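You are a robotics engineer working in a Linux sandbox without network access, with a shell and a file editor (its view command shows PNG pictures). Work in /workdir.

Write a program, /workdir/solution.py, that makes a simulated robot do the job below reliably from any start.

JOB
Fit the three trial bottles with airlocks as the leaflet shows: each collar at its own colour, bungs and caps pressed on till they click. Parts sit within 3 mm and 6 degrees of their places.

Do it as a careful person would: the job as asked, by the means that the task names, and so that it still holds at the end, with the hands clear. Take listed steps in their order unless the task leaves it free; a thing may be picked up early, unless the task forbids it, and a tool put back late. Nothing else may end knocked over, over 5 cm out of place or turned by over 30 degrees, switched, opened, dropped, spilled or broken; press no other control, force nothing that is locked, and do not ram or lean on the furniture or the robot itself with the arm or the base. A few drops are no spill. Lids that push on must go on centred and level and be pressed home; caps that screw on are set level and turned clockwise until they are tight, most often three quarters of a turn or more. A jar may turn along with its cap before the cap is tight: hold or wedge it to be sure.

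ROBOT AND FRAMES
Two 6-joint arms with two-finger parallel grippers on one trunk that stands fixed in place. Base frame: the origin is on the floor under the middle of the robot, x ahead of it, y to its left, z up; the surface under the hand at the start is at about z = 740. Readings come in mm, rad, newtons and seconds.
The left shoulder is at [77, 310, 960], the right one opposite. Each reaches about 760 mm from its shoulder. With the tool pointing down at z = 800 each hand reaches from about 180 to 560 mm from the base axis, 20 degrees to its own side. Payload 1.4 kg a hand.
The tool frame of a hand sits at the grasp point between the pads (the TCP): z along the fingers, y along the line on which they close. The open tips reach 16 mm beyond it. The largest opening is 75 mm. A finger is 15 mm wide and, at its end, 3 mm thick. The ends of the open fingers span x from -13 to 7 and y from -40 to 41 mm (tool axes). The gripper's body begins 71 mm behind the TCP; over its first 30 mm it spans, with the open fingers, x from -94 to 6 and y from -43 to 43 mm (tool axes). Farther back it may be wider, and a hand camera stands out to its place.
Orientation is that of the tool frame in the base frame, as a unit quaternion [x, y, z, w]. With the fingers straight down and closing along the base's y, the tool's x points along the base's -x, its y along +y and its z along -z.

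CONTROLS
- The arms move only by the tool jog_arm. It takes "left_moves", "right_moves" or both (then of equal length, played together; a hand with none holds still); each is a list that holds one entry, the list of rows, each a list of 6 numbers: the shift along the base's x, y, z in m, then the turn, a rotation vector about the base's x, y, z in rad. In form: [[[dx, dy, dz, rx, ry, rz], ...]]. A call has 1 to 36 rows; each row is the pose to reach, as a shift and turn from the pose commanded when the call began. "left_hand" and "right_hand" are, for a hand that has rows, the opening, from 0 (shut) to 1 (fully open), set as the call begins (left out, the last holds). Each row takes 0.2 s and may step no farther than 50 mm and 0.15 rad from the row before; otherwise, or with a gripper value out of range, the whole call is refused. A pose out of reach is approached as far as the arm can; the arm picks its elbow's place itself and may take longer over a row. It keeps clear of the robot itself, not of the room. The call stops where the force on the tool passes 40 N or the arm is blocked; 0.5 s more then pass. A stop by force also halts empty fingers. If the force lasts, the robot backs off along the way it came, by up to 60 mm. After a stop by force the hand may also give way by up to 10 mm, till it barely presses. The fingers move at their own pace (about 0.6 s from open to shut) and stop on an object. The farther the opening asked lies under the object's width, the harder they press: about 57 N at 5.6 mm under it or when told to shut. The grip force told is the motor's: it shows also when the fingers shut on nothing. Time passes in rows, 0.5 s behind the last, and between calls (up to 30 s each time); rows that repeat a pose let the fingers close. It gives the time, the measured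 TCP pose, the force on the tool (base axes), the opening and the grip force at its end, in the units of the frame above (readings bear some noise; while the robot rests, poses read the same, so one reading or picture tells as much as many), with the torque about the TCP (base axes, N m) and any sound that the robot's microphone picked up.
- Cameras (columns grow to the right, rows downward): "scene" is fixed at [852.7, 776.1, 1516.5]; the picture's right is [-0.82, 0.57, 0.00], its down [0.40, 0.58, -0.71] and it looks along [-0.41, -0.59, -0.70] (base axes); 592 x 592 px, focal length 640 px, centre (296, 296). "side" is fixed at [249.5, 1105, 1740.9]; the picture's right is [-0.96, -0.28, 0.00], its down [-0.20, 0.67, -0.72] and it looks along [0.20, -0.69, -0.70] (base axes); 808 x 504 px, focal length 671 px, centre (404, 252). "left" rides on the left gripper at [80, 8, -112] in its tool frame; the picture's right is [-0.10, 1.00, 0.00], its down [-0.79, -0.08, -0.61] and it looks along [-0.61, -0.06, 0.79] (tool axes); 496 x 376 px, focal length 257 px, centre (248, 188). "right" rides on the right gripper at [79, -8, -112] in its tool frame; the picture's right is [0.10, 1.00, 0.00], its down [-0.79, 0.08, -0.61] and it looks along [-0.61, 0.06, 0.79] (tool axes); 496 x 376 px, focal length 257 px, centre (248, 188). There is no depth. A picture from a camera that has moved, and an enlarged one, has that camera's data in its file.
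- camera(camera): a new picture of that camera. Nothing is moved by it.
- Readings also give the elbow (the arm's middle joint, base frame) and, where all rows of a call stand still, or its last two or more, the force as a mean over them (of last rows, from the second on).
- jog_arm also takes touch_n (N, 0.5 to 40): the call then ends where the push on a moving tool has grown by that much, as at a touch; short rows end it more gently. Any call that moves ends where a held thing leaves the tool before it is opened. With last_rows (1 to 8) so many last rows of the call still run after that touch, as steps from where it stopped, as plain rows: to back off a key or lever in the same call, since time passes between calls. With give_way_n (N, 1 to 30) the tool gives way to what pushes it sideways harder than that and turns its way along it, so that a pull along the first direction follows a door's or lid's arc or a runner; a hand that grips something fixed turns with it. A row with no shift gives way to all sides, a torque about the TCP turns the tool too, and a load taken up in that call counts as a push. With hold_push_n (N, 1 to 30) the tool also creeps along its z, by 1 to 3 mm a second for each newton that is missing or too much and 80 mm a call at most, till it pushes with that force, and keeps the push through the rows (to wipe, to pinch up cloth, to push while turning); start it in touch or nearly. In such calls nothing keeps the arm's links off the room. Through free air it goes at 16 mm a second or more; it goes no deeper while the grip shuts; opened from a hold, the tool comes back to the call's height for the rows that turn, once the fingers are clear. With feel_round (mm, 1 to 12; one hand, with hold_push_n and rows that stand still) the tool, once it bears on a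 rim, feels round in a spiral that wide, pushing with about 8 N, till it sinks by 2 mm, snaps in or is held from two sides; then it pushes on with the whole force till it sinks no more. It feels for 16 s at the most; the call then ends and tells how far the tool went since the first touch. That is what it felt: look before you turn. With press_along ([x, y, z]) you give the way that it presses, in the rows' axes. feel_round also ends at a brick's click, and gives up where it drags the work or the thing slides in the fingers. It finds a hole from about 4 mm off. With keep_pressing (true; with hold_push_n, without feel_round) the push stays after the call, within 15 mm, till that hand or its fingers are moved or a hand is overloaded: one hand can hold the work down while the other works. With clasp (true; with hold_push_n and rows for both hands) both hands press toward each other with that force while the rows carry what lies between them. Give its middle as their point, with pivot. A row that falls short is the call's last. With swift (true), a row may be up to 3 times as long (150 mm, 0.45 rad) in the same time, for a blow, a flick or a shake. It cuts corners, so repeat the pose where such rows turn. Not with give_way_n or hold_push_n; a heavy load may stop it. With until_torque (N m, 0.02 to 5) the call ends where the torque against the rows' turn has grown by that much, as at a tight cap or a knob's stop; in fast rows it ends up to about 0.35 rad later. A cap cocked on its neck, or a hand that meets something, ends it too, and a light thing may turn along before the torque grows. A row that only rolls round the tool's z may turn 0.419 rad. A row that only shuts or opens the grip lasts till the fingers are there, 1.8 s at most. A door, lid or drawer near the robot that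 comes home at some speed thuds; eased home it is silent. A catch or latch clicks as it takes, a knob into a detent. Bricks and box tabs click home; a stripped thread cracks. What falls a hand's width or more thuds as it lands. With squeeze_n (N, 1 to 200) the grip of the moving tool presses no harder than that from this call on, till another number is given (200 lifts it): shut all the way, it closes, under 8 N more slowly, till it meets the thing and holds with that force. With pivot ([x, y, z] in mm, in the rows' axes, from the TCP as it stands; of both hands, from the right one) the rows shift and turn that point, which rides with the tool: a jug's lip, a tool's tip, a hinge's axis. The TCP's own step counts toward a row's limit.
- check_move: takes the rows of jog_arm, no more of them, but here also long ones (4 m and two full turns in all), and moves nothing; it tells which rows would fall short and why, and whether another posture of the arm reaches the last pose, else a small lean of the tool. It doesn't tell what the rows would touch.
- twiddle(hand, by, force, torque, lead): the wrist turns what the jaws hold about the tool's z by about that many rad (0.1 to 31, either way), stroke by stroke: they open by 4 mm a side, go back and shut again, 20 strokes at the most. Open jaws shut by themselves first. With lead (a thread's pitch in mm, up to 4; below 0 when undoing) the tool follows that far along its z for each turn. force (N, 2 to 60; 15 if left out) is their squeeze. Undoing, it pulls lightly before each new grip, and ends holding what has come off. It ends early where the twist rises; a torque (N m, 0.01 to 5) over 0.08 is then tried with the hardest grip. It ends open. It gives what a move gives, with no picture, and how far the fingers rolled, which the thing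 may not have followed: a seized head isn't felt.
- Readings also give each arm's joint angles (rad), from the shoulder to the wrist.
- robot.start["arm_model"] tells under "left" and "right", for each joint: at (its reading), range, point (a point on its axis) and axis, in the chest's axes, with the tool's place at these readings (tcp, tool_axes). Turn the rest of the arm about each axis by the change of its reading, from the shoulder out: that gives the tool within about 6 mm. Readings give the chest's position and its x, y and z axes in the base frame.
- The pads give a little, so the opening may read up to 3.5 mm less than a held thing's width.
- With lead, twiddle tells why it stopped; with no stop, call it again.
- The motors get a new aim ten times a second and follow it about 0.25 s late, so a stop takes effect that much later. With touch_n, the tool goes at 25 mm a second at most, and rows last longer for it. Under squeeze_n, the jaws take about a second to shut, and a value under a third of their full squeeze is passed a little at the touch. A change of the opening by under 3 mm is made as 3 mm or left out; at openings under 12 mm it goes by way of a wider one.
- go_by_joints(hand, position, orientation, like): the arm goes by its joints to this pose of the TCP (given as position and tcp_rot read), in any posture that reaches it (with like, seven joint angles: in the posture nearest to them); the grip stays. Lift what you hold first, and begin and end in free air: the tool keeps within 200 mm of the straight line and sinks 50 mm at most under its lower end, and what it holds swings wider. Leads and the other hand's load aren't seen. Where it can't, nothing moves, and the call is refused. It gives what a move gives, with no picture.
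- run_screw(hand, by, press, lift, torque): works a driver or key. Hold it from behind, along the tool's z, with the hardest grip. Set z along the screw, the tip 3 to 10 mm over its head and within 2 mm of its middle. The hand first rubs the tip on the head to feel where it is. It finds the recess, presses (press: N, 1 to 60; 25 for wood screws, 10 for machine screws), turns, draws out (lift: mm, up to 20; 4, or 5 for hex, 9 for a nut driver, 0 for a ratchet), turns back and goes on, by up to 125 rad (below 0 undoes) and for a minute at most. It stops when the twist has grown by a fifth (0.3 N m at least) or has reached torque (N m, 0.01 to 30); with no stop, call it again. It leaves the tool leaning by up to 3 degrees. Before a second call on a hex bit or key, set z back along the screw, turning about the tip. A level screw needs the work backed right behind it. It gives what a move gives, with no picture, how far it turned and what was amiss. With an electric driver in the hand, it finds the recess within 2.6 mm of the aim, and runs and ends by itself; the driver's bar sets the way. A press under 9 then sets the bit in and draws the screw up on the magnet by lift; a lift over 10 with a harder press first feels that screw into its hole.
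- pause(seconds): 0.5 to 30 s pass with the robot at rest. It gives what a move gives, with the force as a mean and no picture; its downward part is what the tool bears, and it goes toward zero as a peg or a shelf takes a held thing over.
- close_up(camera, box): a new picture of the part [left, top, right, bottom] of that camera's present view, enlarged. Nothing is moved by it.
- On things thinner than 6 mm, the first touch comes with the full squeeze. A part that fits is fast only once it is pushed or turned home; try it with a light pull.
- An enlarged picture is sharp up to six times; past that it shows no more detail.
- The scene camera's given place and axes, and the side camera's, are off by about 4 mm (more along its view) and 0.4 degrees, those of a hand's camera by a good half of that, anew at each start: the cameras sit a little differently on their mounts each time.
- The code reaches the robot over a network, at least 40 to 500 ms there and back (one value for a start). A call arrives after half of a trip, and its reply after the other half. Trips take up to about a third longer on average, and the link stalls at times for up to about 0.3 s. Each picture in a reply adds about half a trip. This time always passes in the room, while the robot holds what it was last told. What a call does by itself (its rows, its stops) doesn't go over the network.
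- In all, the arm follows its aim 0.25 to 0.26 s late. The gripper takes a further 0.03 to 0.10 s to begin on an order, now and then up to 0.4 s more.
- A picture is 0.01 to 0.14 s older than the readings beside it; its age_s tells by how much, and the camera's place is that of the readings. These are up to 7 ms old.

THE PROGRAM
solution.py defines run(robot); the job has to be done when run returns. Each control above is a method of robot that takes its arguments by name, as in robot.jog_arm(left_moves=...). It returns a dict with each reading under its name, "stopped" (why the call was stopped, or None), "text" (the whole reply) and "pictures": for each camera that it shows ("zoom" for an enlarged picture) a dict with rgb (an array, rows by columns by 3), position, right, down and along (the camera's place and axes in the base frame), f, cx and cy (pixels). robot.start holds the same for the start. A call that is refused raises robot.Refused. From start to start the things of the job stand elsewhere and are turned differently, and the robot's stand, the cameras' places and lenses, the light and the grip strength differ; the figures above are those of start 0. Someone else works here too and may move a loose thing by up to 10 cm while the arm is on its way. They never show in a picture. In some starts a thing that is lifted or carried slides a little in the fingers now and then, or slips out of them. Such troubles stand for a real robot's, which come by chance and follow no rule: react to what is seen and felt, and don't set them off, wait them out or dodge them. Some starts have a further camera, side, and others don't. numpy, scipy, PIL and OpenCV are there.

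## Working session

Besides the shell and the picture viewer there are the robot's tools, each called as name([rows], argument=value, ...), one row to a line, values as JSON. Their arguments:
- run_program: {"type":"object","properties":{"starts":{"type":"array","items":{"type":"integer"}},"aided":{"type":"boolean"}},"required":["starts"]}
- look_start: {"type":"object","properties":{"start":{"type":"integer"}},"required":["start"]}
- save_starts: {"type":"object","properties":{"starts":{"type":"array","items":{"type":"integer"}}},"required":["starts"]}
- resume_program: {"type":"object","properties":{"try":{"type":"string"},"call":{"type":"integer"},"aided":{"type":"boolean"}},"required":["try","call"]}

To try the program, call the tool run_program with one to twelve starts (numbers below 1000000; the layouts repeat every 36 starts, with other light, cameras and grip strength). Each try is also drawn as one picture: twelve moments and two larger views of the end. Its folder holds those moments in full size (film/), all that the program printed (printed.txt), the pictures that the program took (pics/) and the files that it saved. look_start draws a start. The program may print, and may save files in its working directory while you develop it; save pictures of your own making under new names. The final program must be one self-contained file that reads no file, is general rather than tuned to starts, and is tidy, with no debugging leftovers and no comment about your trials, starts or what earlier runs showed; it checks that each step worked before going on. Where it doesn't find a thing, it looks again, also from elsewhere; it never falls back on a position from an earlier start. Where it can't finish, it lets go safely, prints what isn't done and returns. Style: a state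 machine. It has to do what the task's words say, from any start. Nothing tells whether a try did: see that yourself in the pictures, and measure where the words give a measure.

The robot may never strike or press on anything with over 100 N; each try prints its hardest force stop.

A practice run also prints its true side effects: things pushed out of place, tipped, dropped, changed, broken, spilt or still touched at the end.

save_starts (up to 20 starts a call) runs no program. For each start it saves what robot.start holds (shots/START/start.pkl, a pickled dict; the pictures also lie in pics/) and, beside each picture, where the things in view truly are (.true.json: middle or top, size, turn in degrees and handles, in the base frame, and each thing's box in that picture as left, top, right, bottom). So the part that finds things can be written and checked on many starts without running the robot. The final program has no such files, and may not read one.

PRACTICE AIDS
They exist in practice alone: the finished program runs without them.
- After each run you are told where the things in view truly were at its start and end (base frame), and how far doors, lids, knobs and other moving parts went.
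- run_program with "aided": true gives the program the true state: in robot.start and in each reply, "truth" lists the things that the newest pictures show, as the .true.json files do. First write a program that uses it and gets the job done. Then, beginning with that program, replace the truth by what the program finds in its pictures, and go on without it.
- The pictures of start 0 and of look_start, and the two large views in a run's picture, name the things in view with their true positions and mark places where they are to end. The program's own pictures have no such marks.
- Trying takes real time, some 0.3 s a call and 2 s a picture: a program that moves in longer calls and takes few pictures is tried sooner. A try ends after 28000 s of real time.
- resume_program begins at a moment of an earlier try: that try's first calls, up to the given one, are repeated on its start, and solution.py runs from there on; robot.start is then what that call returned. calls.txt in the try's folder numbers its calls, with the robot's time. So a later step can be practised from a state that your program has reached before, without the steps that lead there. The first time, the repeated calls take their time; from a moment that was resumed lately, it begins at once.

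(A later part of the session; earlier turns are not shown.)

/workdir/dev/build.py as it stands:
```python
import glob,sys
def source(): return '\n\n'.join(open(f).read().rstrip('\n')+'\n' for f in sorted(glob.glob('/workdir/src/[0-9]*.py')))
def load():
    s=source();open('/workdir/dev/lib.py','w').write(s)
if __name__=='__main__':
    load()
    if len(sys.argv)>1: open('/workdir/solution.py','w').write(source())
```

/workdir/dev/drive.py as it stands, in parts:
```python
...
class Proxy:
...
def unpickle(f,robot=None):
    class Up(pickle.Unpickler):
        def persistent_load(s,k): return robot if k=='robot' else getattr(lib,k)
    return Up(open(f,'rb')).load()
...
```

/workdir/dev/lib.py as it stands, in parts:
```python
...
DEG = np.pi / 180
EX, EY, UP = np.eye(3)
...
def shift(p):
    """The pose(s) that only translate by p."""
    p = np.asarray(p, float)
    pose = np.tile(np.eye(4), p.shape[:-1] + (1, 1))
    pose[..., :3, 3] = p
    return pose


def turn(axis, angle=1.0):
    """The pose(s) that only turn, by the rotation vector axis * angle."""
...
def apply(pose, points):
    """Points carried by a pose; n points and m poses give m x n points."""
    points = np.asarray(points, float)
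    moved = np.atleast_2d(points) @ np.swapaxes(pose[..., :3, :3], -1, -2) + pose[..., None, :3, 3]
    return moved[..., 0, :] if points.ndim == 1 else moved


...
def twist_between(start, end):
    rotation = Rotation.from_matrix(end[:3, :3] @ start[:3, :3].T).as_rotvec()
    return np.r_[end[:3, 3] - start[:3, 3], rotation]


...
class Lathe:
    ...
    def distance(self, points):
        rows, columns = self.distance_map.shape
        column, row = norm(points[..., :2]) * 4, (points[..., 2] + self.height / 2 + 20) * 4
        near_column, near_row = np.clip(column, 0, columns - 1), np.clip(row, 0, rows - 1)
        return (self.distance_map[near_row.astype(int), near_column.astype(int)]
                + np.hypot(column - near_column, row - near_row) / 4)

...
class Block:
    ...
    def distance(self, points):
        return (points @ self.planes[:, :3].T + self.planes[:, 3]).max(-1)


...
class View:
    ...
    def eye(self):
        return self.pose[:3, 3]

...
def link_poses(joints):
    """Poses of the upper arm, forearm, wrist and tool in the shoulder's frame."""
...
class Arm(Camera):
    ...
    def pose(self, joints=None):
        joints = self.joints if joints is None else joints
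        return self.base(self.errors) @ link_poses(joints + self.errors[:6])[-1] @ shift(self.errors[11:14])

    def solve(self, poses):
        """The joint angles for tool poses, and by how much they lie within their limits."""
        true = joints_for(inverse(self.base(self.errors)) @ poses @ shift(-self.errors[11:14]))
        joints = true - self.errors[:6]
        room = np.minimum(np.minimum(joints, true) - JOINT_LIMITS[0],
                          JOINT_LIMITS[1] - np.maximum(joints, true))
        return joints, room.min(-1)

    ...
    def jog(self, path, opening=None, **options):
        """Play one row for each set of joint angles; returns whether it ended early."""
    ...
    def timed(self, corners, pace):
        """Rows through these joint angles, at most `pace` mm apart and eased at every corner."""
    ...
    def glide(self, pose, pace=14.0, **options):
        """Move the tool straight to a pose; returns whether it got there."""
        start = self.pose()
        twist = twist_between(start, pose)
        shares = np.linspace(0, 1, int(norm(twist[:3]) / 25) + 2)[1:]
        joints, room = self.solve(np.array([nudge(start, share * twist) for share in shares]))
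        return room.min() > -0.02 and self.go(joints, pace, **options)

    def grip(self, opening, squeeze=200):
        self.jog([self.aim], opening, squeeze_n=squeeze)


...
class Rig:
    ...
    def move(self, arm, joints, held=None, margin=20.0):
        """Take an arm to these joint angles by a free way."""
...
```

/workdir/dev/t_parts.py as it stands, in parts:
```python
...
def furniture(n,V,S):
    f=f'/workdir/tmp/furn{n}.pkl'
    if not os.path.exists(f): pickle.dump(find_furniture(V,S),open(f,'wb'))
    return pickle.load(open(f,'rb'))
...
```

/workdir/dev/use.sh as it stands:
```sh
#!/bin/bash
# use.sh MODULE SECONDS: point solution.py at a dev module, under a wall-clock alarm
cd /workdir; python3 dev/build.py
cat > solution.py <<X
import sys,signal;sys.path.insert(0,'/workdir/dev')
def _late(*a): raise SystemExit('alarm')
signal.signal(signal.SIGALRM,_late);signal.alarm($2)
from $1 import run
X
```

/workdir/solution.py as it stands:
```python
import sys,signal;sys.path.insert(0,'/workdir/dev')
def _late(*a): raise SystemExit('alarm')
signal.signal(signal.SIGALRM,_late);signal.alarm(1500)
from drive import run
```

```bash
cd /workdir/runs/019_start7; python3 -c "
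import cv2,numpy as np
ims=[cv2.imread('ov/'+n+'.jpg') for n in ('0224_carry_bung','0228_align_bung','0237_align_bung')]
w=max(i.shape[1] for i in ims)
cv2.imwrite('/workdir/tmp/m.jpg',np.vstack([np.pad(i,((0,0),(0,w-i.shape[1]),(0,0))) for i in ims]))"
cd /workdir/dev; cat > t_stiff.py <<'E'
from lib import *
import pickle,sys
np.set_printoptions(precision=2,suppress=True,linewidth=200)
J=sum([pickle.load(open(f,'rb')) for f in sys.argv[1:]],[])
def jac(q):
    p=link_poses(q)[-1];return np.array([twist_between(p,link_poses(q+1e-5*e)[-1])/1e-5 for e in np.eye(6)]).T
prev=None
for n,st,nm,aim,q,F,T,mF,k,w in J:
    tau=jac(q).T@np.r_[F*1e-3,T]
    print(n,st[:6],'e',(aim-q)/DEG,'tau',tau,'dq',(q-prev)/DEG if prev is not None else '');prev=q
E
python3 t_stiff.py ../runs/019_start7/jogs.pkl
```

```text
216 approa e [ 0.32 -0.17  0.13  0.06  0.24  0.52] tau [ 0.43 -0.13 -2.07 -1.88 -0.14  0.01] dq 
217 approa e [ 0.   -0.01  0.76 -0.39  0.55  0.24] tau [ 0.03  1.77  3.32  2.84 -0.12 -0.06] dq [ 58.4   25.62 -31.29  29.23  -2.68  -3.38]
220 pick e [ 0.03  0.24  0.16 -0.43 -0.61 -0.23] tau [-0.27 -0.7  -0.43 -0.03  0.17  0.03] dq [ 0.01  1.68  5.53 -7.01 -0.54 -0.11]
221 pick e [ 0.07  0.58 -0.29 -0.54 -0.04  0.03] tau [-0.25 -0.83 -0.61 -0.14  0.09 -0.01] dq [-0.03  0.86  1.52 -2.16 -0.06 -0.03]
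222 pick e [ 0.05  0.27 -0.09 -0.33 -0.07  0.01] tau [-0.03  1.27  2.73  2.35  0.02  0.01] dq [ 0.02  0.31 -0.2  -0.21  0.03  0.02]
223 pick e [-0.1  -0.13 -0.27  0.28  0.17 -0.01] tau [-0.15  1.56  1.08  0.22  0.08 -0.01] dq [ 0.08 -3.67 -4.29  7.48  0.02 -0.04]
225 carry e [-0.15 -0.14 -0.66  0.63  0.39 -0.83] tau [ 0.64 -0.87 -2.68 -2.14 -0.01 -0.33] dq [-32.06 -21.95  21.36   2.02   6.87 -74.16]
226 carry e [-0.06  0.14  0.58 -0.88 -0.43 -0.38] tau [-0.14 -0.86 -0.19  0.38  0.21  0.08] dq [ 0.07  1.3   1.05 -2.4  -0.72 -0.44]
229 align e [-0.02 -0.17  0.05 -0.58 -0.24 -0.23] tau [ 0.61 -0.1  -1.51 -1.38 -0.12 -0.19] dq [-2.36 -2.28  3.78 -3.16 -4.96 -2.43]
232 align e [-0.06  0.5  -0.28  0.33 -0.55 -0.41] tau [ 0.22 -0.01  1.05  1.02 -0.09  0.24] dq [-0.6   0.81 -0.74  0.05 -1.95 -0.47]
235 align e [-0.09  0.03  0.34 -0.85 -0.49 -0.29] tau [ 0.53 -0.68 -1.09 -0.61 -0.05 -0.1 ] dq [-0.04  0.01  0.57 -0.29 -0.35 -0.04]
238 insert e [ 0.1   0.29  0.38 -0.81  0.56  0.3 ] tau [-0.11 -1.08 -0.56  0.16  0.08 -0.02] dq [ 0.34  1.37  2.47 -3.75  0.95  0.52]
239 insert e [-0.    0.37  0.17 -0.63  0.31  0.35] tau [ 0.32 -1.17 -0.6   0.19 -0.   -0.03] dq [ 0.1  -0.09  0.21 -0.18  0.25 -0.05]
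240 insert e [-0.08  0.39  0.11 -0.72 -1.01 -0.53] tau [ 0.81 -2.45 -3.28 -1.64  0.06 -0.2 ] dq [-0.19 -0.22  0.31 -0.29 -0.3  -0.11]
241 insert e [-0.03  0.65  0.48 -1.31 -1.26 -0.45] tau [ 0.36 -4.18 -2.69 -0.02  0.3   0.04] dq [ 0.08  0.17 -0.04  0.03 -0.02 -0.01]
242 insert e [-0.12  1.07  0.62 -1.83 -1.77 -0.3 ] tau [ 1.13 -7.11 -4.71 -0.25  0.24 -0.03] dq [ 0.02  0.01  0.37 -0.43  0.25 -0.14]
243 insert e [-0.16  1.71  0.39 -2.07 -2.39  0.16] tau [ 0.65 -9.06 -4.97  0.63  0.71  0.05] dq [ 0.03 -0.07  0.73 -0.81  0.18  0.03]
244 insert e [-0.24  1.55  1.12 -3.65 -2.99 -0.24] tau [  0.78 -10.35  -5.56   0.94   0.85   0.1 ] dq [ 0.05  0.93 -0.55  0.71  0.13  0.33]
245 insert e [-0.34  1.95  0.8  -3.94 -3.53 -0.77] tau [  1.48 -12.25  -7.6    0.29   0.7    0.01] dq [ 0.04 -0.11  1.07 -0.87  0.07 -0.05]
246 insert e [-0.36  2.26  1.24 -5.06 -4.01 -0.84] tau [  1.48 -13.65  -6.52   2.13   0.82   0.33] dq [-0.07  0.23 -0.13  0.06 -0.01 -0.07]
247 insert e [-0.43  3.58  2.47 -6.56 -4.77 -0.77] tau [ 0.53 -5.86 -3.59  0.17  0.27 -0.02] dq [ 0.05 -0.77 -0.62  0.44  0.26 -0.12]
248 insert e [-0.01  0.09 -0.14  0.12 -0.09 -0.01] tau [ 0.84 -5.93 -3.71  0.06  0.18  0.02] dq [ 0.01 -0.09  0.14 -0.12  0.09  0.01]
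249 releas e [-0.02  0.06 -0.13 -0.63 -0.42 -0.14] tau [ 0.58 -5.25 -3.07  0.33  0.25  0.01] dq [ 0.02  0.03 -0.01  0.75  0.33  0.13]
250 releas e [ 0.08 -1.02 -1.09  0.74  0.18  0.26] tau [ 0.08  0.86  0.17 -0.46 -0.05 -0.09] dq [ 0.08 -2.48 -7.06 10.59 -0.19  0.  ]
251 approa e [ 0.03 -0.92 -1.01  0.72  0.17  0.21] tau [ 0.08  0.58 -0.72 -1.15 -0.   -0.19] dq [ 0.05 -0.1  -0.08  0.02  0.01  0.05]
252 approa e [ 0.21 -0.63 -1.22  1.68  0.95  0.48] tau [-0.22 -0.99 -0.83 -0.03  0.21 -0.09] dq [ 13.64 -18.59  52.03 -46.46  -2.32  71.29]
255 pick e [ 0.52 -0.87 -1.17  1.53  1.69  0.83] tau [-0.15  0.24  1.68  1.22  0.07 -0.1 ] dq [ 0.09  7.34  0.48 -8.16  0.17  0.3 ]
256 pick e [ 0.42 -0.34 -0.64 -0.53  1.14  0.53] tau [ 0.27 -4.37 -0.81  1.25  0.23 -0.01] dq [ 0.14  2.97 -0.7  -1.32  0.56  0.35]
257 pick e [ 0.51 -0.23 -0.74 -0.41  1.26  0.6 ] tau [-0.08 -4.48 -2.06  0.43  0.09 -0.04] dq [-0.08 -0.11  0.11 -0.12 -0.12 -0.07]
```

View /workdir/tmp/m.jpg

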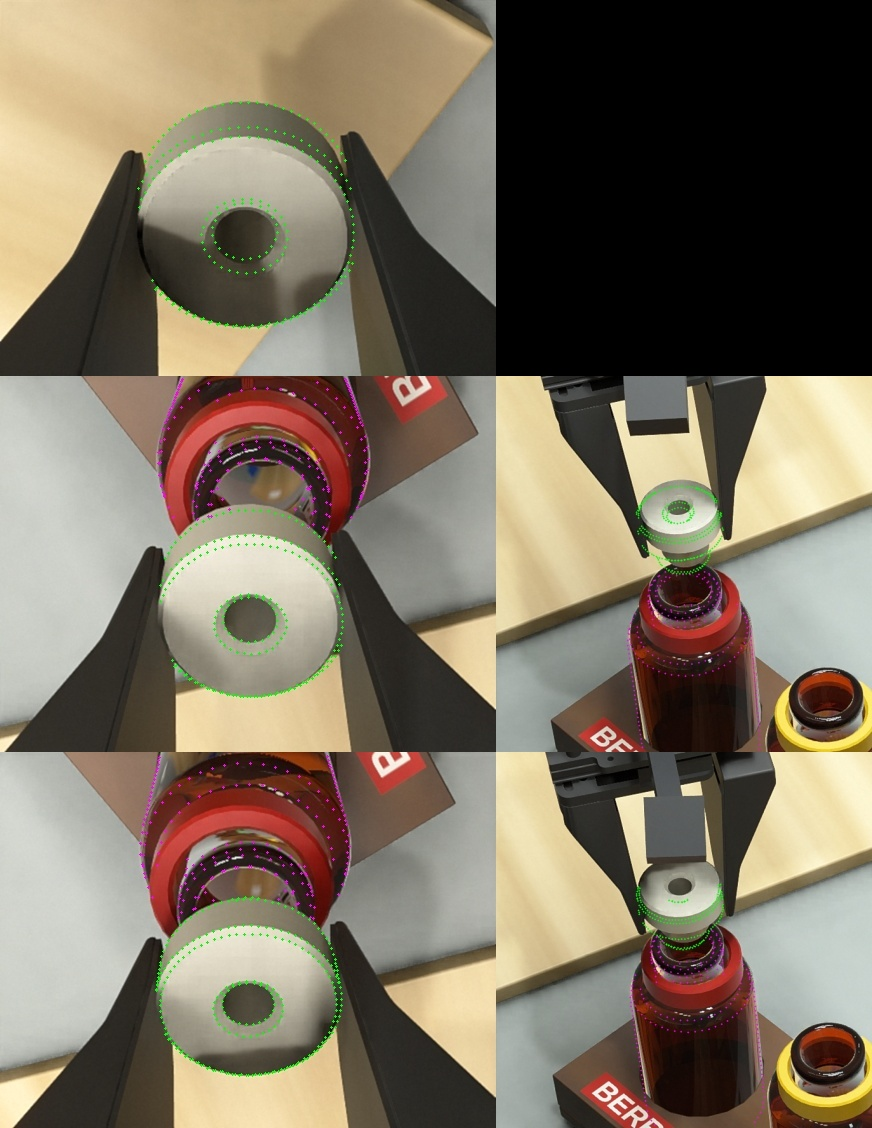

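```bash
cd /workdir/dev; cat > probe2.py <<'E'
from drive import *
np.set_printoptions(precision=2,suppress=True,linewidth=200)
def jac(q):
    p=link_poses(q)[-1]@shift(16*UP);return np.array([twist_between(p,link_poses(q+1e-5*e)[-1]@shift(16*UP))/1e-5 for e in np.eye(6)]).T
def run(robot):
    R=Proxy(robot);job,name,R.n=unpickle('/workdir/runs/017_start7/ck/0215_choose.pkl',R)
    arm=job.arm;rig=job.rig;out=open('out.txt','w');L=[]
    arm.grip(0,20)
    C=np.array([1/6,1/6,1/5,2.5,4,4])*DEG*1.5
    for place,rot in (((520,420,750),turn(EY,np.pi)),((560,420,750),turn(EY,np.pi-40*DEG)),((520,430,750),turn(EX,30*DEG)@turn(EY,np.pi-10*DEG))):
        T=shift(place)@rot@shift(-16*UP)
        rig.move(arm,arm.solve(shift(50*UP)@T)[0])
        arm.glide(shift(15*UP)@T,7);arm.glide(shift(3*UP)@T,3)
        a0=arm.aim;q0=arm.joints;J=jac(q0)
        down=np.linalg.solve(J,np.r_[0,0,-1,0,0,0])
        base=a0+3*down
        print('--',file=out)
        for f in (0,5,10,15,20,25,20,10,0):
            a=base+C*(J.T@np.r_[0,0,-f*1e-3,0,0,0])
            arm.jog(arm.timed([arm.aim,a],5)+[a,a]);F=np.array(arm.reply['left_mean force']);Tq=np.array(arm.reply['left_wrist_torque'])
            print(f,'tip',apply(arm.pose(),16*UP),'F',F,'T',Tq,'e',(arm.aim-arm.joints)/DEG,'dq',(arm.joints-q0)/DEG,'tau/N',J.T@np.r_[0,0,-1e-3,0,0,0],arm.reply['stopped'],file=out)
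            L.append((f,arm.aim,arm.joints,F,Tq))
        arm.glide(shift(50*UP)@T)
    pickle.dump(L,open('L.pkl','wb'))
E
./use.sh probe2 400
```

```text
(no output)
```

resume_program(try="017_start7", call=215)

```text
start 7: the program crashed; ended at 392 s after 3 calls; force stops 0; side effects: none; picture: runs/020_start7/film.png
truly, at the start (base frame, mm): trial bottle stand middle [473.0, 154.0, 755.0], turned -78.0 degrees; amber bottle middle [613.0, 531.0, 800.0], turned -95.0 degrees; red collar middle [532.0, 464.0, 755.0], turned -4.0 degrees; airlock body middle [515.0, -179.0, 781.0], turned -145.0 degrees; airlock bell middle [449.0, -17.0, 763.0], turned 164.0 degrees; amber bottle middle [648.0, 450.0, 800.0], turned 104.0 degrees; yellow collar middle [514.0, 377.0, 755.0], turned -95.0 degrees; airlock body middle [667.0, -225.0, 771.0], turned 88.0 degrees; airlock bell middle [445.0, -129.0, 763.0], turned 156.0 degrees; amber bottle middle [623.0, 341.0, 800.0], turned -140.0 degrees; green collar middle [541.0, 551.0, 755.0], turned -126.0 degrees; airlock body middle [677.0, -178.0, 771.0], turned 177.0 degrees; airlock bell middle [654.0, -31.0, 753.0], turned -172.0 degrees; bung middle [429.0, 536.0, 763.0], turned 90.0 degrees; airlock cap middle [359.0, -55.0, 745.0], turned -34.0 degrees; bung middle [442.0, 464.0, 763.0], turned -95.0 degrees
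truly, at the end (base frame, mm): trial bottle stand middle [473.0, 154.0, 755.0], turned -78.0 degrees; amber bottle middle [460.0, 238.0, 800.0], turned -127.0 degrees; red collar middle [461.0, 237.0, 835.0], turned 38.0 degrees; airlock body middle [515.0, -179.0, 781.0], turned -145.0 degrees; airlock bell middle [449.0, -17.0, 763.0], turned 164.0 degrees; amber bottle middle [493.0, 73.0, 800.0], turned 110.0 degrees; yellow collar middle [477.0, 154.0, 835.0], turned 117.0 degrees; airlock body middle [667.0, -225.0, 771.0], turned 88.0 degrees; airlock bell middle [445.0, -129.0, 763.0], turned 156.0 degrees; amber bottle middle [478.0, 155.0, 800.0], turned -158.0 degrees; green collar middle [493.0, 73.0, 835.0], turned -159.0 degrees; airlock body middle [677.0, -178.0, 771.0], turned 177.0 degrees; airlock bell middle [654.0, -31.0, 753.0], turned -172.0 degrees; bung middle [429.0, 537.0, 762.0], turned 90.0 degrees; airlock cap middle [359.0, -55.0, 745.0], turned -34.0 degrees; bung middle [442.0, 464.0, 762.0], turned -95.0 degrees
Traceback (most recent call last):
  File "/workdir/dev/probe2.py", line 20, in run
    arm.jog(arm.timed([arm.aim,a],5)+[a,a]);F=np.array(arm.reply['left_mean force']);Tq=np.array(arm.reply['left_wrist_torque'])
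    ~~~~~~~^^^^^^^^^^^^^^^^^^^^^^^^^^^^^^^^
  File "/workdir/dev/lib.py", line 879, in jog
    self.read(self.robot.jog_arm(**{f"{self.name}_moves": [rows]}, **options))
              ~~~~~~~~~~~~~~~~~~^^^^^^^^^^^^^^^^^^^^^^^^^^^^^^^^^^^^^^^^^^^^^
  File "/workdir/dev/drive.py", line 10, in call
    def call(**kw): s.n+=1;s.last=getattr(s.r,k)(**kw);return s.last
                                  ~~~~~~~~~~~~~~^^^^^^
Refused: row 1 steps farther than a row can; nothing moved
```

```bash
cd /workdir; cat runs/020_start7/out.txt
```

```text
--
```

```bash
cd /workdir; tail -4 runs/020_start7/calls.txt; cd dev; python3 - <<'E'
from probe2 import *
job,name,n=unpickle('/workdir/runs/017_start7/ck/0215_choose.pkl',None);arm=job.arm
T=shift((520,420,750))@turn(EY,np.pi)@shift(-16*UP)
print(arm.solve(shift(50*UP)@T),arm.solve(T));q=arm.solve(T)[0];print(jac(q),np.linalg.solve(jac(q),np.r_[0,0,-1,0,0,0]))
print(np.array(arm.timed([q,q+1e-3],5))-q)
E
```

```text
214 383.0 s jog_arm
215 385.1 s jog_arm
216 389.1 s jog_arm
217 391.9 s jog_arm
(array([0.24, 1.39, 0.24, 1.56, 0.03, 0.2 ]), np.float64(-0.20982899213982692)) (array([0.24, 1.48, 0.24, 1.47, 0.03, 0.2 ]), np.float64(-0.20982899213982692))
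[[-119.41 -201.86 -224.78 -246.69   44.11   -1.9 ]
 [ 464.44  -50.46  -56.19  -61.66 -177.08   43.92]
 [   0.   -459.53 -196.59   54.64   -3.21   -1.74]
 [   0.     -0.24   -0.24   -0.24   -0.97   -0.04]
 [   0.      0.97    0.97    0.97   -0.24   -0.04]
 [   1.      0.      0.      0.      0.05   -1.  ]] [   0.   -384.06  786.02 -401.97   -0.      0.  ]
[[0. 0. 0. 0. 0. 0.]]
```

```bash
cd /workdir/dev; sed -i 's/((520,420,750),turn(EY,np.pi)),((560,420,750),turn(EY,np.pi-40\*DEG)),((520,430,750),turn(EX,30\*DEG)@turn(EY,np.pi-10\*DEG))/((455,400,750),turn(EY,np.pi)),((560,420,750),turn(EY,np.pi-40*DEG)),((500,420,750),turn(EX,30*DEG)@turn(EY,np.pi-10*DEG))/' probe2.py; python3 - <<'E'
from probe2 import *
job,name,n=unpickle('/workdir/runs/017_start7/ck/0215_choose.pkl',None);arm=job.arm
for place,rot in (((455,400,750),turn(EY,np.pi)),((560,420,750),turn(EY,np.pi-40*DEG)),((500,420,750),turn(EX,30*DEG)@turn(EY,np.pi-10*DEG))):
    T=shift(place)@rot@shift(-16*UP);print(arm.solve(shift(50*UP)@T),arm.solve(T),[ (t.kind,t.distance(np.array([place],float))) for t in job.bench.furniture[:1]+job.bench.loose[:4]])
E
```

```text
(array([0.24, 0.89, 1.2 , 1.09, 0.03, 0.2 ]), np.float64(0.4065553577761529)) (array([0.24, 0.97, 1.26, 0.95, 0.03, 0.2 ]), np.float64(0.5462747882689722)) [('board', array([0.48])), ('bung', array([50.37])), ('bung', array([124.59])), ('bell', array([409.73])), ('bell', array([521.93]))]
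(array([0.29, 0.71, 1.67, 0.14, 0.22, 0.19]), np.float64(1.1808186084059222)) (array([ 0.29,  0.82,  1.7 , -0.01,  0.22,  0.19]), np.float64(1.1683947163943533)) [('board', array([0.48])), ('bung', array([114.68])), ('bung', array([163.37])), ('bell', array([442.92])), ('bell', array([553.08]))]
(array([ 0.08,  0.86,  1.36,  0.72, -0.47,  0.15]), np.float64(0.7770485968823666)) (array([ 0.08,  0.95,  1.4 ,  0.59, -0.47,  0.15]), np.float64(0.8990819102865584)) [('board', array([0.48])), ('bung', array([60.38])), ('bung', array([123.24])), ('bell', array([432.39])), ('bell', array([544.3]))]
```

resume_program(try="017_start7", call=215)

```text
start 7: the program ran to its end; ended at 469 s after 40 calls; force stops 0; side effects: none; picture: runs/021_start7/film.png
truly, at the start (base frame, mm): trial bottle stand middle [473.0, 154.0, 755.0], turned -78.0 degrees; amber bottle middle [613.0, 531.0, 800.0], turned -95.0 degrees; red collar middle [532.0, 464.0, 755.0], turned -4.0 degrees; airlock body middle [515.0, -179.0, 781.0], turned -145.0 degrees; airlock bell middle [449.0, -17.0, 763.0], turned 164.0 degrees; amber bottle middle [648.0, 450.0, 800.0], turned 104.0 degrees; yellow collar middle [514.0, 377.0, 755.0], turned -95.0 degrees; airlock body middle [667.0, -225.0, 771.0], turned 88.0 degrees; airlock bell middle [445.0, -129.0, 763.0], turned 156.0 degrees; amber bottle middle [623.0, 341.0, 800.0], turned -140.0 degrees; green collar middle [541.0, 551.0, 755.0], turned -126.0 degrees; airlock body middle [677.0, -178.0, 771.0], turned 177.0 degrees; airlock bell middle [654.0, -31.0, 753.0], turned -172.0 degrees; bung middle [429.0, 536.0, 763.0], turned 90.0 degrees; airlock cap middle [359.0, -55.0, 745.0], turned -34.0 degrees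; bung middle [442.0, 464.0, 763.0], turned -95.0 degrees
truly, at the end (base frame, mm): trial bottle stand middle [473.0, 154.0, 755.0], turned -78.0 degrees; amber bottle middle [460.0, 238.0, 800.0], turned -127.0 degrees; red collar middle [461.0, 237.0, 835.0], turned 38.0 degrees; airlock body middle [515.0, -179.0, 781.0], turned -145.0 degrees; airlock bell middle [449.0, -17.0, 763.0], turned 164.0 degrees; amber bottle middle [493.0, 73.0, 800.0], turned 110.0 degrees; yellow collar middle [477.0, 154.0, 835.0], turned 117.0 degrees; airlock body middle [667.0, -225.0, 771.0], turned 88.0 degrees; airlock bell middle [445.0, -129.0, 763.0], turned 156.0 degrees; amber bottle middle [478.0, 155.0, 800.0], turned -158.0 degrees; green collar middle [493.0, 73.0, 835.0], turned -159.0 degrees; airlock body middle [677.0, -178.0, 771.0], turned 177.0 degrees; airlock bell middle [654.0, -31.0, 753.0], turned -172.0 degrees; bung middle [431.0, 537.0, 762.0], turned 90.0 degrees; airlock cap middle [359.0, -55.0, 745.0], turned -34.0 degrees; bung middle [444.0, 464.0, 762.0], turned -95.0 degrees
```

```bash
cd /workdir; cat runs/021_start7/out.txt
```

```text
--
0 tip [456.68 399.51 750.47] F [-3.09 -0.02  2.52] T [ 0.03  0.07 -0.05] e [ 0.16  0.47 -0.12 -0.63  0.56 -0.16] dq [ 0.02  0.2   0.21 -0.63  0.05  0.02] tau/N [ 0.    0.39  0.18 -0.05  0.    0.  ] None
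5 tip [456.26 400.38 748.41] F [5.   1.05 8.18] T [0.05 0.01 0.  ] e [ 0.01  0.51  0.49 -1.79  0.58 -0.15] dq [ 0.17  0.66 -0.13 -0.5   0.11  0.06] tau/N [ 0.    0.39  0.18 -0.05  0.    0.  ] None
10 tip [456.06 399.97 747.41] F [-3.77 -0.93 14.96] T [ 0.09 -0.15  0.03] e [ 0.05  0.96  0.58 -2.61  0.65 -0.05] dq [ 0.13  0.69  0.05 -0.71  0.11  0.02] tau/N [ 0.    0.39  0.18 -0.05  0.    0.  ] None
15 tip [455.33 399.66 746.4 ] F [-0.21 -0.05 21.83] T [ 0.12 -0.13 -0.01] e [ 0.09  1.41  0.66 -3.52  0.75 -0.07] dq [ 0.09  0.74  0.23 -0.83  0.08  0.1 ] tau/N [ 0.    0.39  0.18 -0.05  0.    0.  ] None
20 tip [452.91 399.61 744.91] F [ 1.51  0.41 27.96] T [ 0.13 -0.13 -0.04] e [ 0.02  1.62  0.98 -4.91  0.84  0.01] dq [ 0.16  1.02  0.17 -0.47  0.07  0.06] tau/N [ 0.    0.39  0.18 -0.05  0.    0.  ] None
25 tip [451.79 398.64 741.64] F [-0.89 -0.07 29.57] T [ 0.16 -0.3  -0.07] e [ 0.08  1.66  1.24 -5.85  0.88  0.13] dq [ 0.1   1.47  0.17 -0.57  0.11  0.  ] tau/N [ 0.    0.39  0.18 -0.05  0.    0.  ] None
20 tip [452.94 400.02 744.82] F [ 2.96  0.77 27.97] T [ 0.17 -0.13 -0.05] e [-0.04  1.71  0.81 -4.72  0.82 -0.04] dq [ 0.22  0.93  0.34 -0.66  0.09  0.12] tau/N [ 0.    0.39  0.18 -0.05  0.    0.  ] None
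10 tip [455.71 399.8  747.66] F [ 0.91  0.26 14.62] T [ 0.11 -0.02 -0.05] e [ 0.1   1.23  0.13 -2.3   0.74 -0.11] dq [ 0.07  0.42  0.49 -1.02  0.02  0.07] tau/N [ 0.    0.39  0.18 -0.05  0.    0.  ] None
0 tip [456.56 399.91 749.07] F [-1.32 -0.22  2.39] T [ 0.04  0.06 -0.02] e [ 0.11  0.33 -0.18 -0.42  0.56 -0.21] dq [ 0.07  0.34  0.27 -0.84  0.05  0.07] tau/N [ 0.    0.39  0.18 -0.05  0.    0.  ] None
--
0 tip [561.56 420.21 752.99] F [-0.41 -0.47  5.04] T [0.02 0.1  0.04] e [-0.1   0.45  0.09 -0.63  0.19  0.05] dq [ 0.04  0.28  0.19 -0.81  0.14  0.07] tau/N [-0.    0.5   0.31  0.11 -0.03  0.  ] None
5 tip [561.45 419.17 751.17] F [-7.74 -2.15 12.62] T [ 0.15 -0.05  0.06] e [ 0.02  0.85  0.54  1.67 -0.56  0.11] dq [-0.08  0.5   0.21 -0.96  0.08  0.1 ] tau/N [-0.    0.5   0.31  0.11 -0.03  0.  ] None
10 tip [560.44 419.4  749.43] F [-5.53 -1.18 19.73] T [ 0.16 -0.09  0.05] e [-0.01  1.43  0.49  4.52 -1.27  0.29] dq [-0.05  0.55  0.72 -1.65 -0.03  0.02] tau/N [-0.    0.5   0.31  0.11 -0.03  0.  ] None
15 tip [558.72 418.39 747.08] F [-5.43 -1.19 25.21] T [ 0.24 -0.22  0.02] e [ 0.1   2.04  0.25  7.43 -1.91  0.43] dq [-0.16  0.56  1.42 -2.41 -0.19 -0.03] tau/N [-0.    0.5   0.31  0.11 -0.03  0.  ] None
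20 tip [553.77 418.62 740.23] F [-2.71 -0.41 25.81] T [ 0.14 -0.34  0.02] e [-0.12  2.01  0.8   8.86 -2.85  0.42] dq [ 0.06  1.22  1.33 -1.69 -0.07  0.08] tau/N [-0.    0.5   0.31  0.11 -0.03  0.  ] None
25 tip [552.76 417.9  738.24] F [-4.57 -1.07 35.02] T [ 0.24 -0.47  0.02] e [-0.07  2.53  0.87 11.53 -3.63  0.55] dq [ 0.01  1.33  1.73 -2.21 -0.1   0.04] tau/N [-0.    0.5   0.31  0.11 -0.03  0.  ] None
20 tip [554.21 416.94 739.7 ] F [-8.56 -1.98 29.68] T [ 0.19 -0.46 -0.01] e [ 0.07  1.72  1.65  7.69 -2.82  0.52] dq [-0.13  1.51  0.49 -0.52 -0.1  -0.02] tau/N [-0.    0.5   0.31  0.11 -0.03  0.  ] None
10 tip [561.26 419.69 749.57] F [-5.15 -1.39 18.56] T [ 0.15 -0.22  0.06] e [-0.03  1.34  0.61  4.62 -1.35  0.19] dq [-0.03  0.63  0.6  -1.75  0.06  0.12] tau/N [-0.    0.5   0.31  0.11 -0.03  0.  ] None
0 tip [564.8  419.14 753.47] F [-7.28 -2.35  2.93] T [-0.02 -0.08 -0.05] e [ 0.03  0.23  0.26  0.03 -0.    0.21] dq [-0.09  0.5   0.03 -1.48  0.33 -0.09] tau/N [-0.    0.5   0.31  0.11 -0.03  0.  ] None
--
0 tip [501.22 418.6  752.06] F [-0.27  0.34  3.73] T [-0.03  0.09 -0.06] e [ 0.1   0.34  0.35 -0.99 -0.07 -0.12] dq [-0.13  0.1  -0.02 -0.02 -0.14 -0.13] tau/N [-0.    0.44  0.22  0.    0.09 -0.02] None
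5 tip [500.13 419.79 750.16] F [ 3.01 -0.72  9.94] T [0.01 0.01 0.02] e [ 0.18  0.73  0.17 -0.17  3.21 -0.75] dq [-0.21  0.25  0.5  -0.77 -0.84 -0.12] tau/N [-0.    0.44  0.22  0.    0.09 -0.02] None
10 tip [499.7  419.46 748.79] F [ 0.26 -1.97 16.72] T [ 0.13 -0.14  0.04] e [ 0.19  1.04  0.66 -0.25  5.69 -1.4 ] dq [-0.22  0.49  0.33 -0.6  -0.75 -0.07] tau/N [-0.    0.44  0.22  0.    0.09 -0.02] None
15 tip [499.22 419.04 747.4 ] F [-1.15 -0.48 22.39] T [ 0.12 -0.13 -0.02] e [ 0.26  1.49  0.77  0.1   8.25 -2.4 ] dq [-0.29  0.58  0.56 -0.88 -0.73  0.31] tau/N [-0.    0.44  0.22  0.    0.09 -0.02] None
20 tip [495.78 418.59 744.21] F [-1.4  -1.46 27.9 ] T [ 0.22 -0.1   0.  ] e [ 0.24  1.72  0.98 -0.19 10.64 -3.17] dq [-0.27  0.89  0.68 -0.5  -0.55  0.47] tau/N [-0.    0.44  0.22  0.    0.09 -0.02] None
25 tip [493.8  417.64 739.91] F [ 0.21 -0.52 30.6 ] T [ 0.44 -0.11  0.05] e [ 0.31  1.83  1.09  0.13 13.16 -3.61] dq [-0.34  1.33  0.9  -0.74 -0.49  0.3 ] tau/N [-0.    0.44  0.22  0.    0.09 -0.02] None
20 tip [495.66 418.59 743.98] F [-1.49 -1.75 28.14] T [ 0.28 -0.19  0.05] e [ 0.24  1.62  1.13 -0.36 10.65 -3.14] dq [-0.27  1.    0.53 -0.33 -0.56  0.44] tau/N [-0.    0.44  0.22  0.    0.09 -0.02] None
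10 tip [499.55 419.58 748.73] F [ 3.61 -2.2  16.37] T [ 0.14  0.04 -0.02] e [ 0.29  1.23  0.1   0.39  5.88 -1.99] dq [-0.32  0.3   0.89 -1.25 -0.94  0.51] tau/N [-0.    0.44  0.22  0.    0.09 -0.02] None
0 tip [500.67 421.06 751.86] F [-3.34 -1.28  3.8 ] T [ 0.05 -0.06 -0.01] e [ 0.22  0.06  0.3  -0.68  1.1  -0.48] dq [-0.24  0.37  0.03 -0.33 -1.3   0.24] tau/N [-0.    0.44  0.22  0.    0.09 -0.02] None
```

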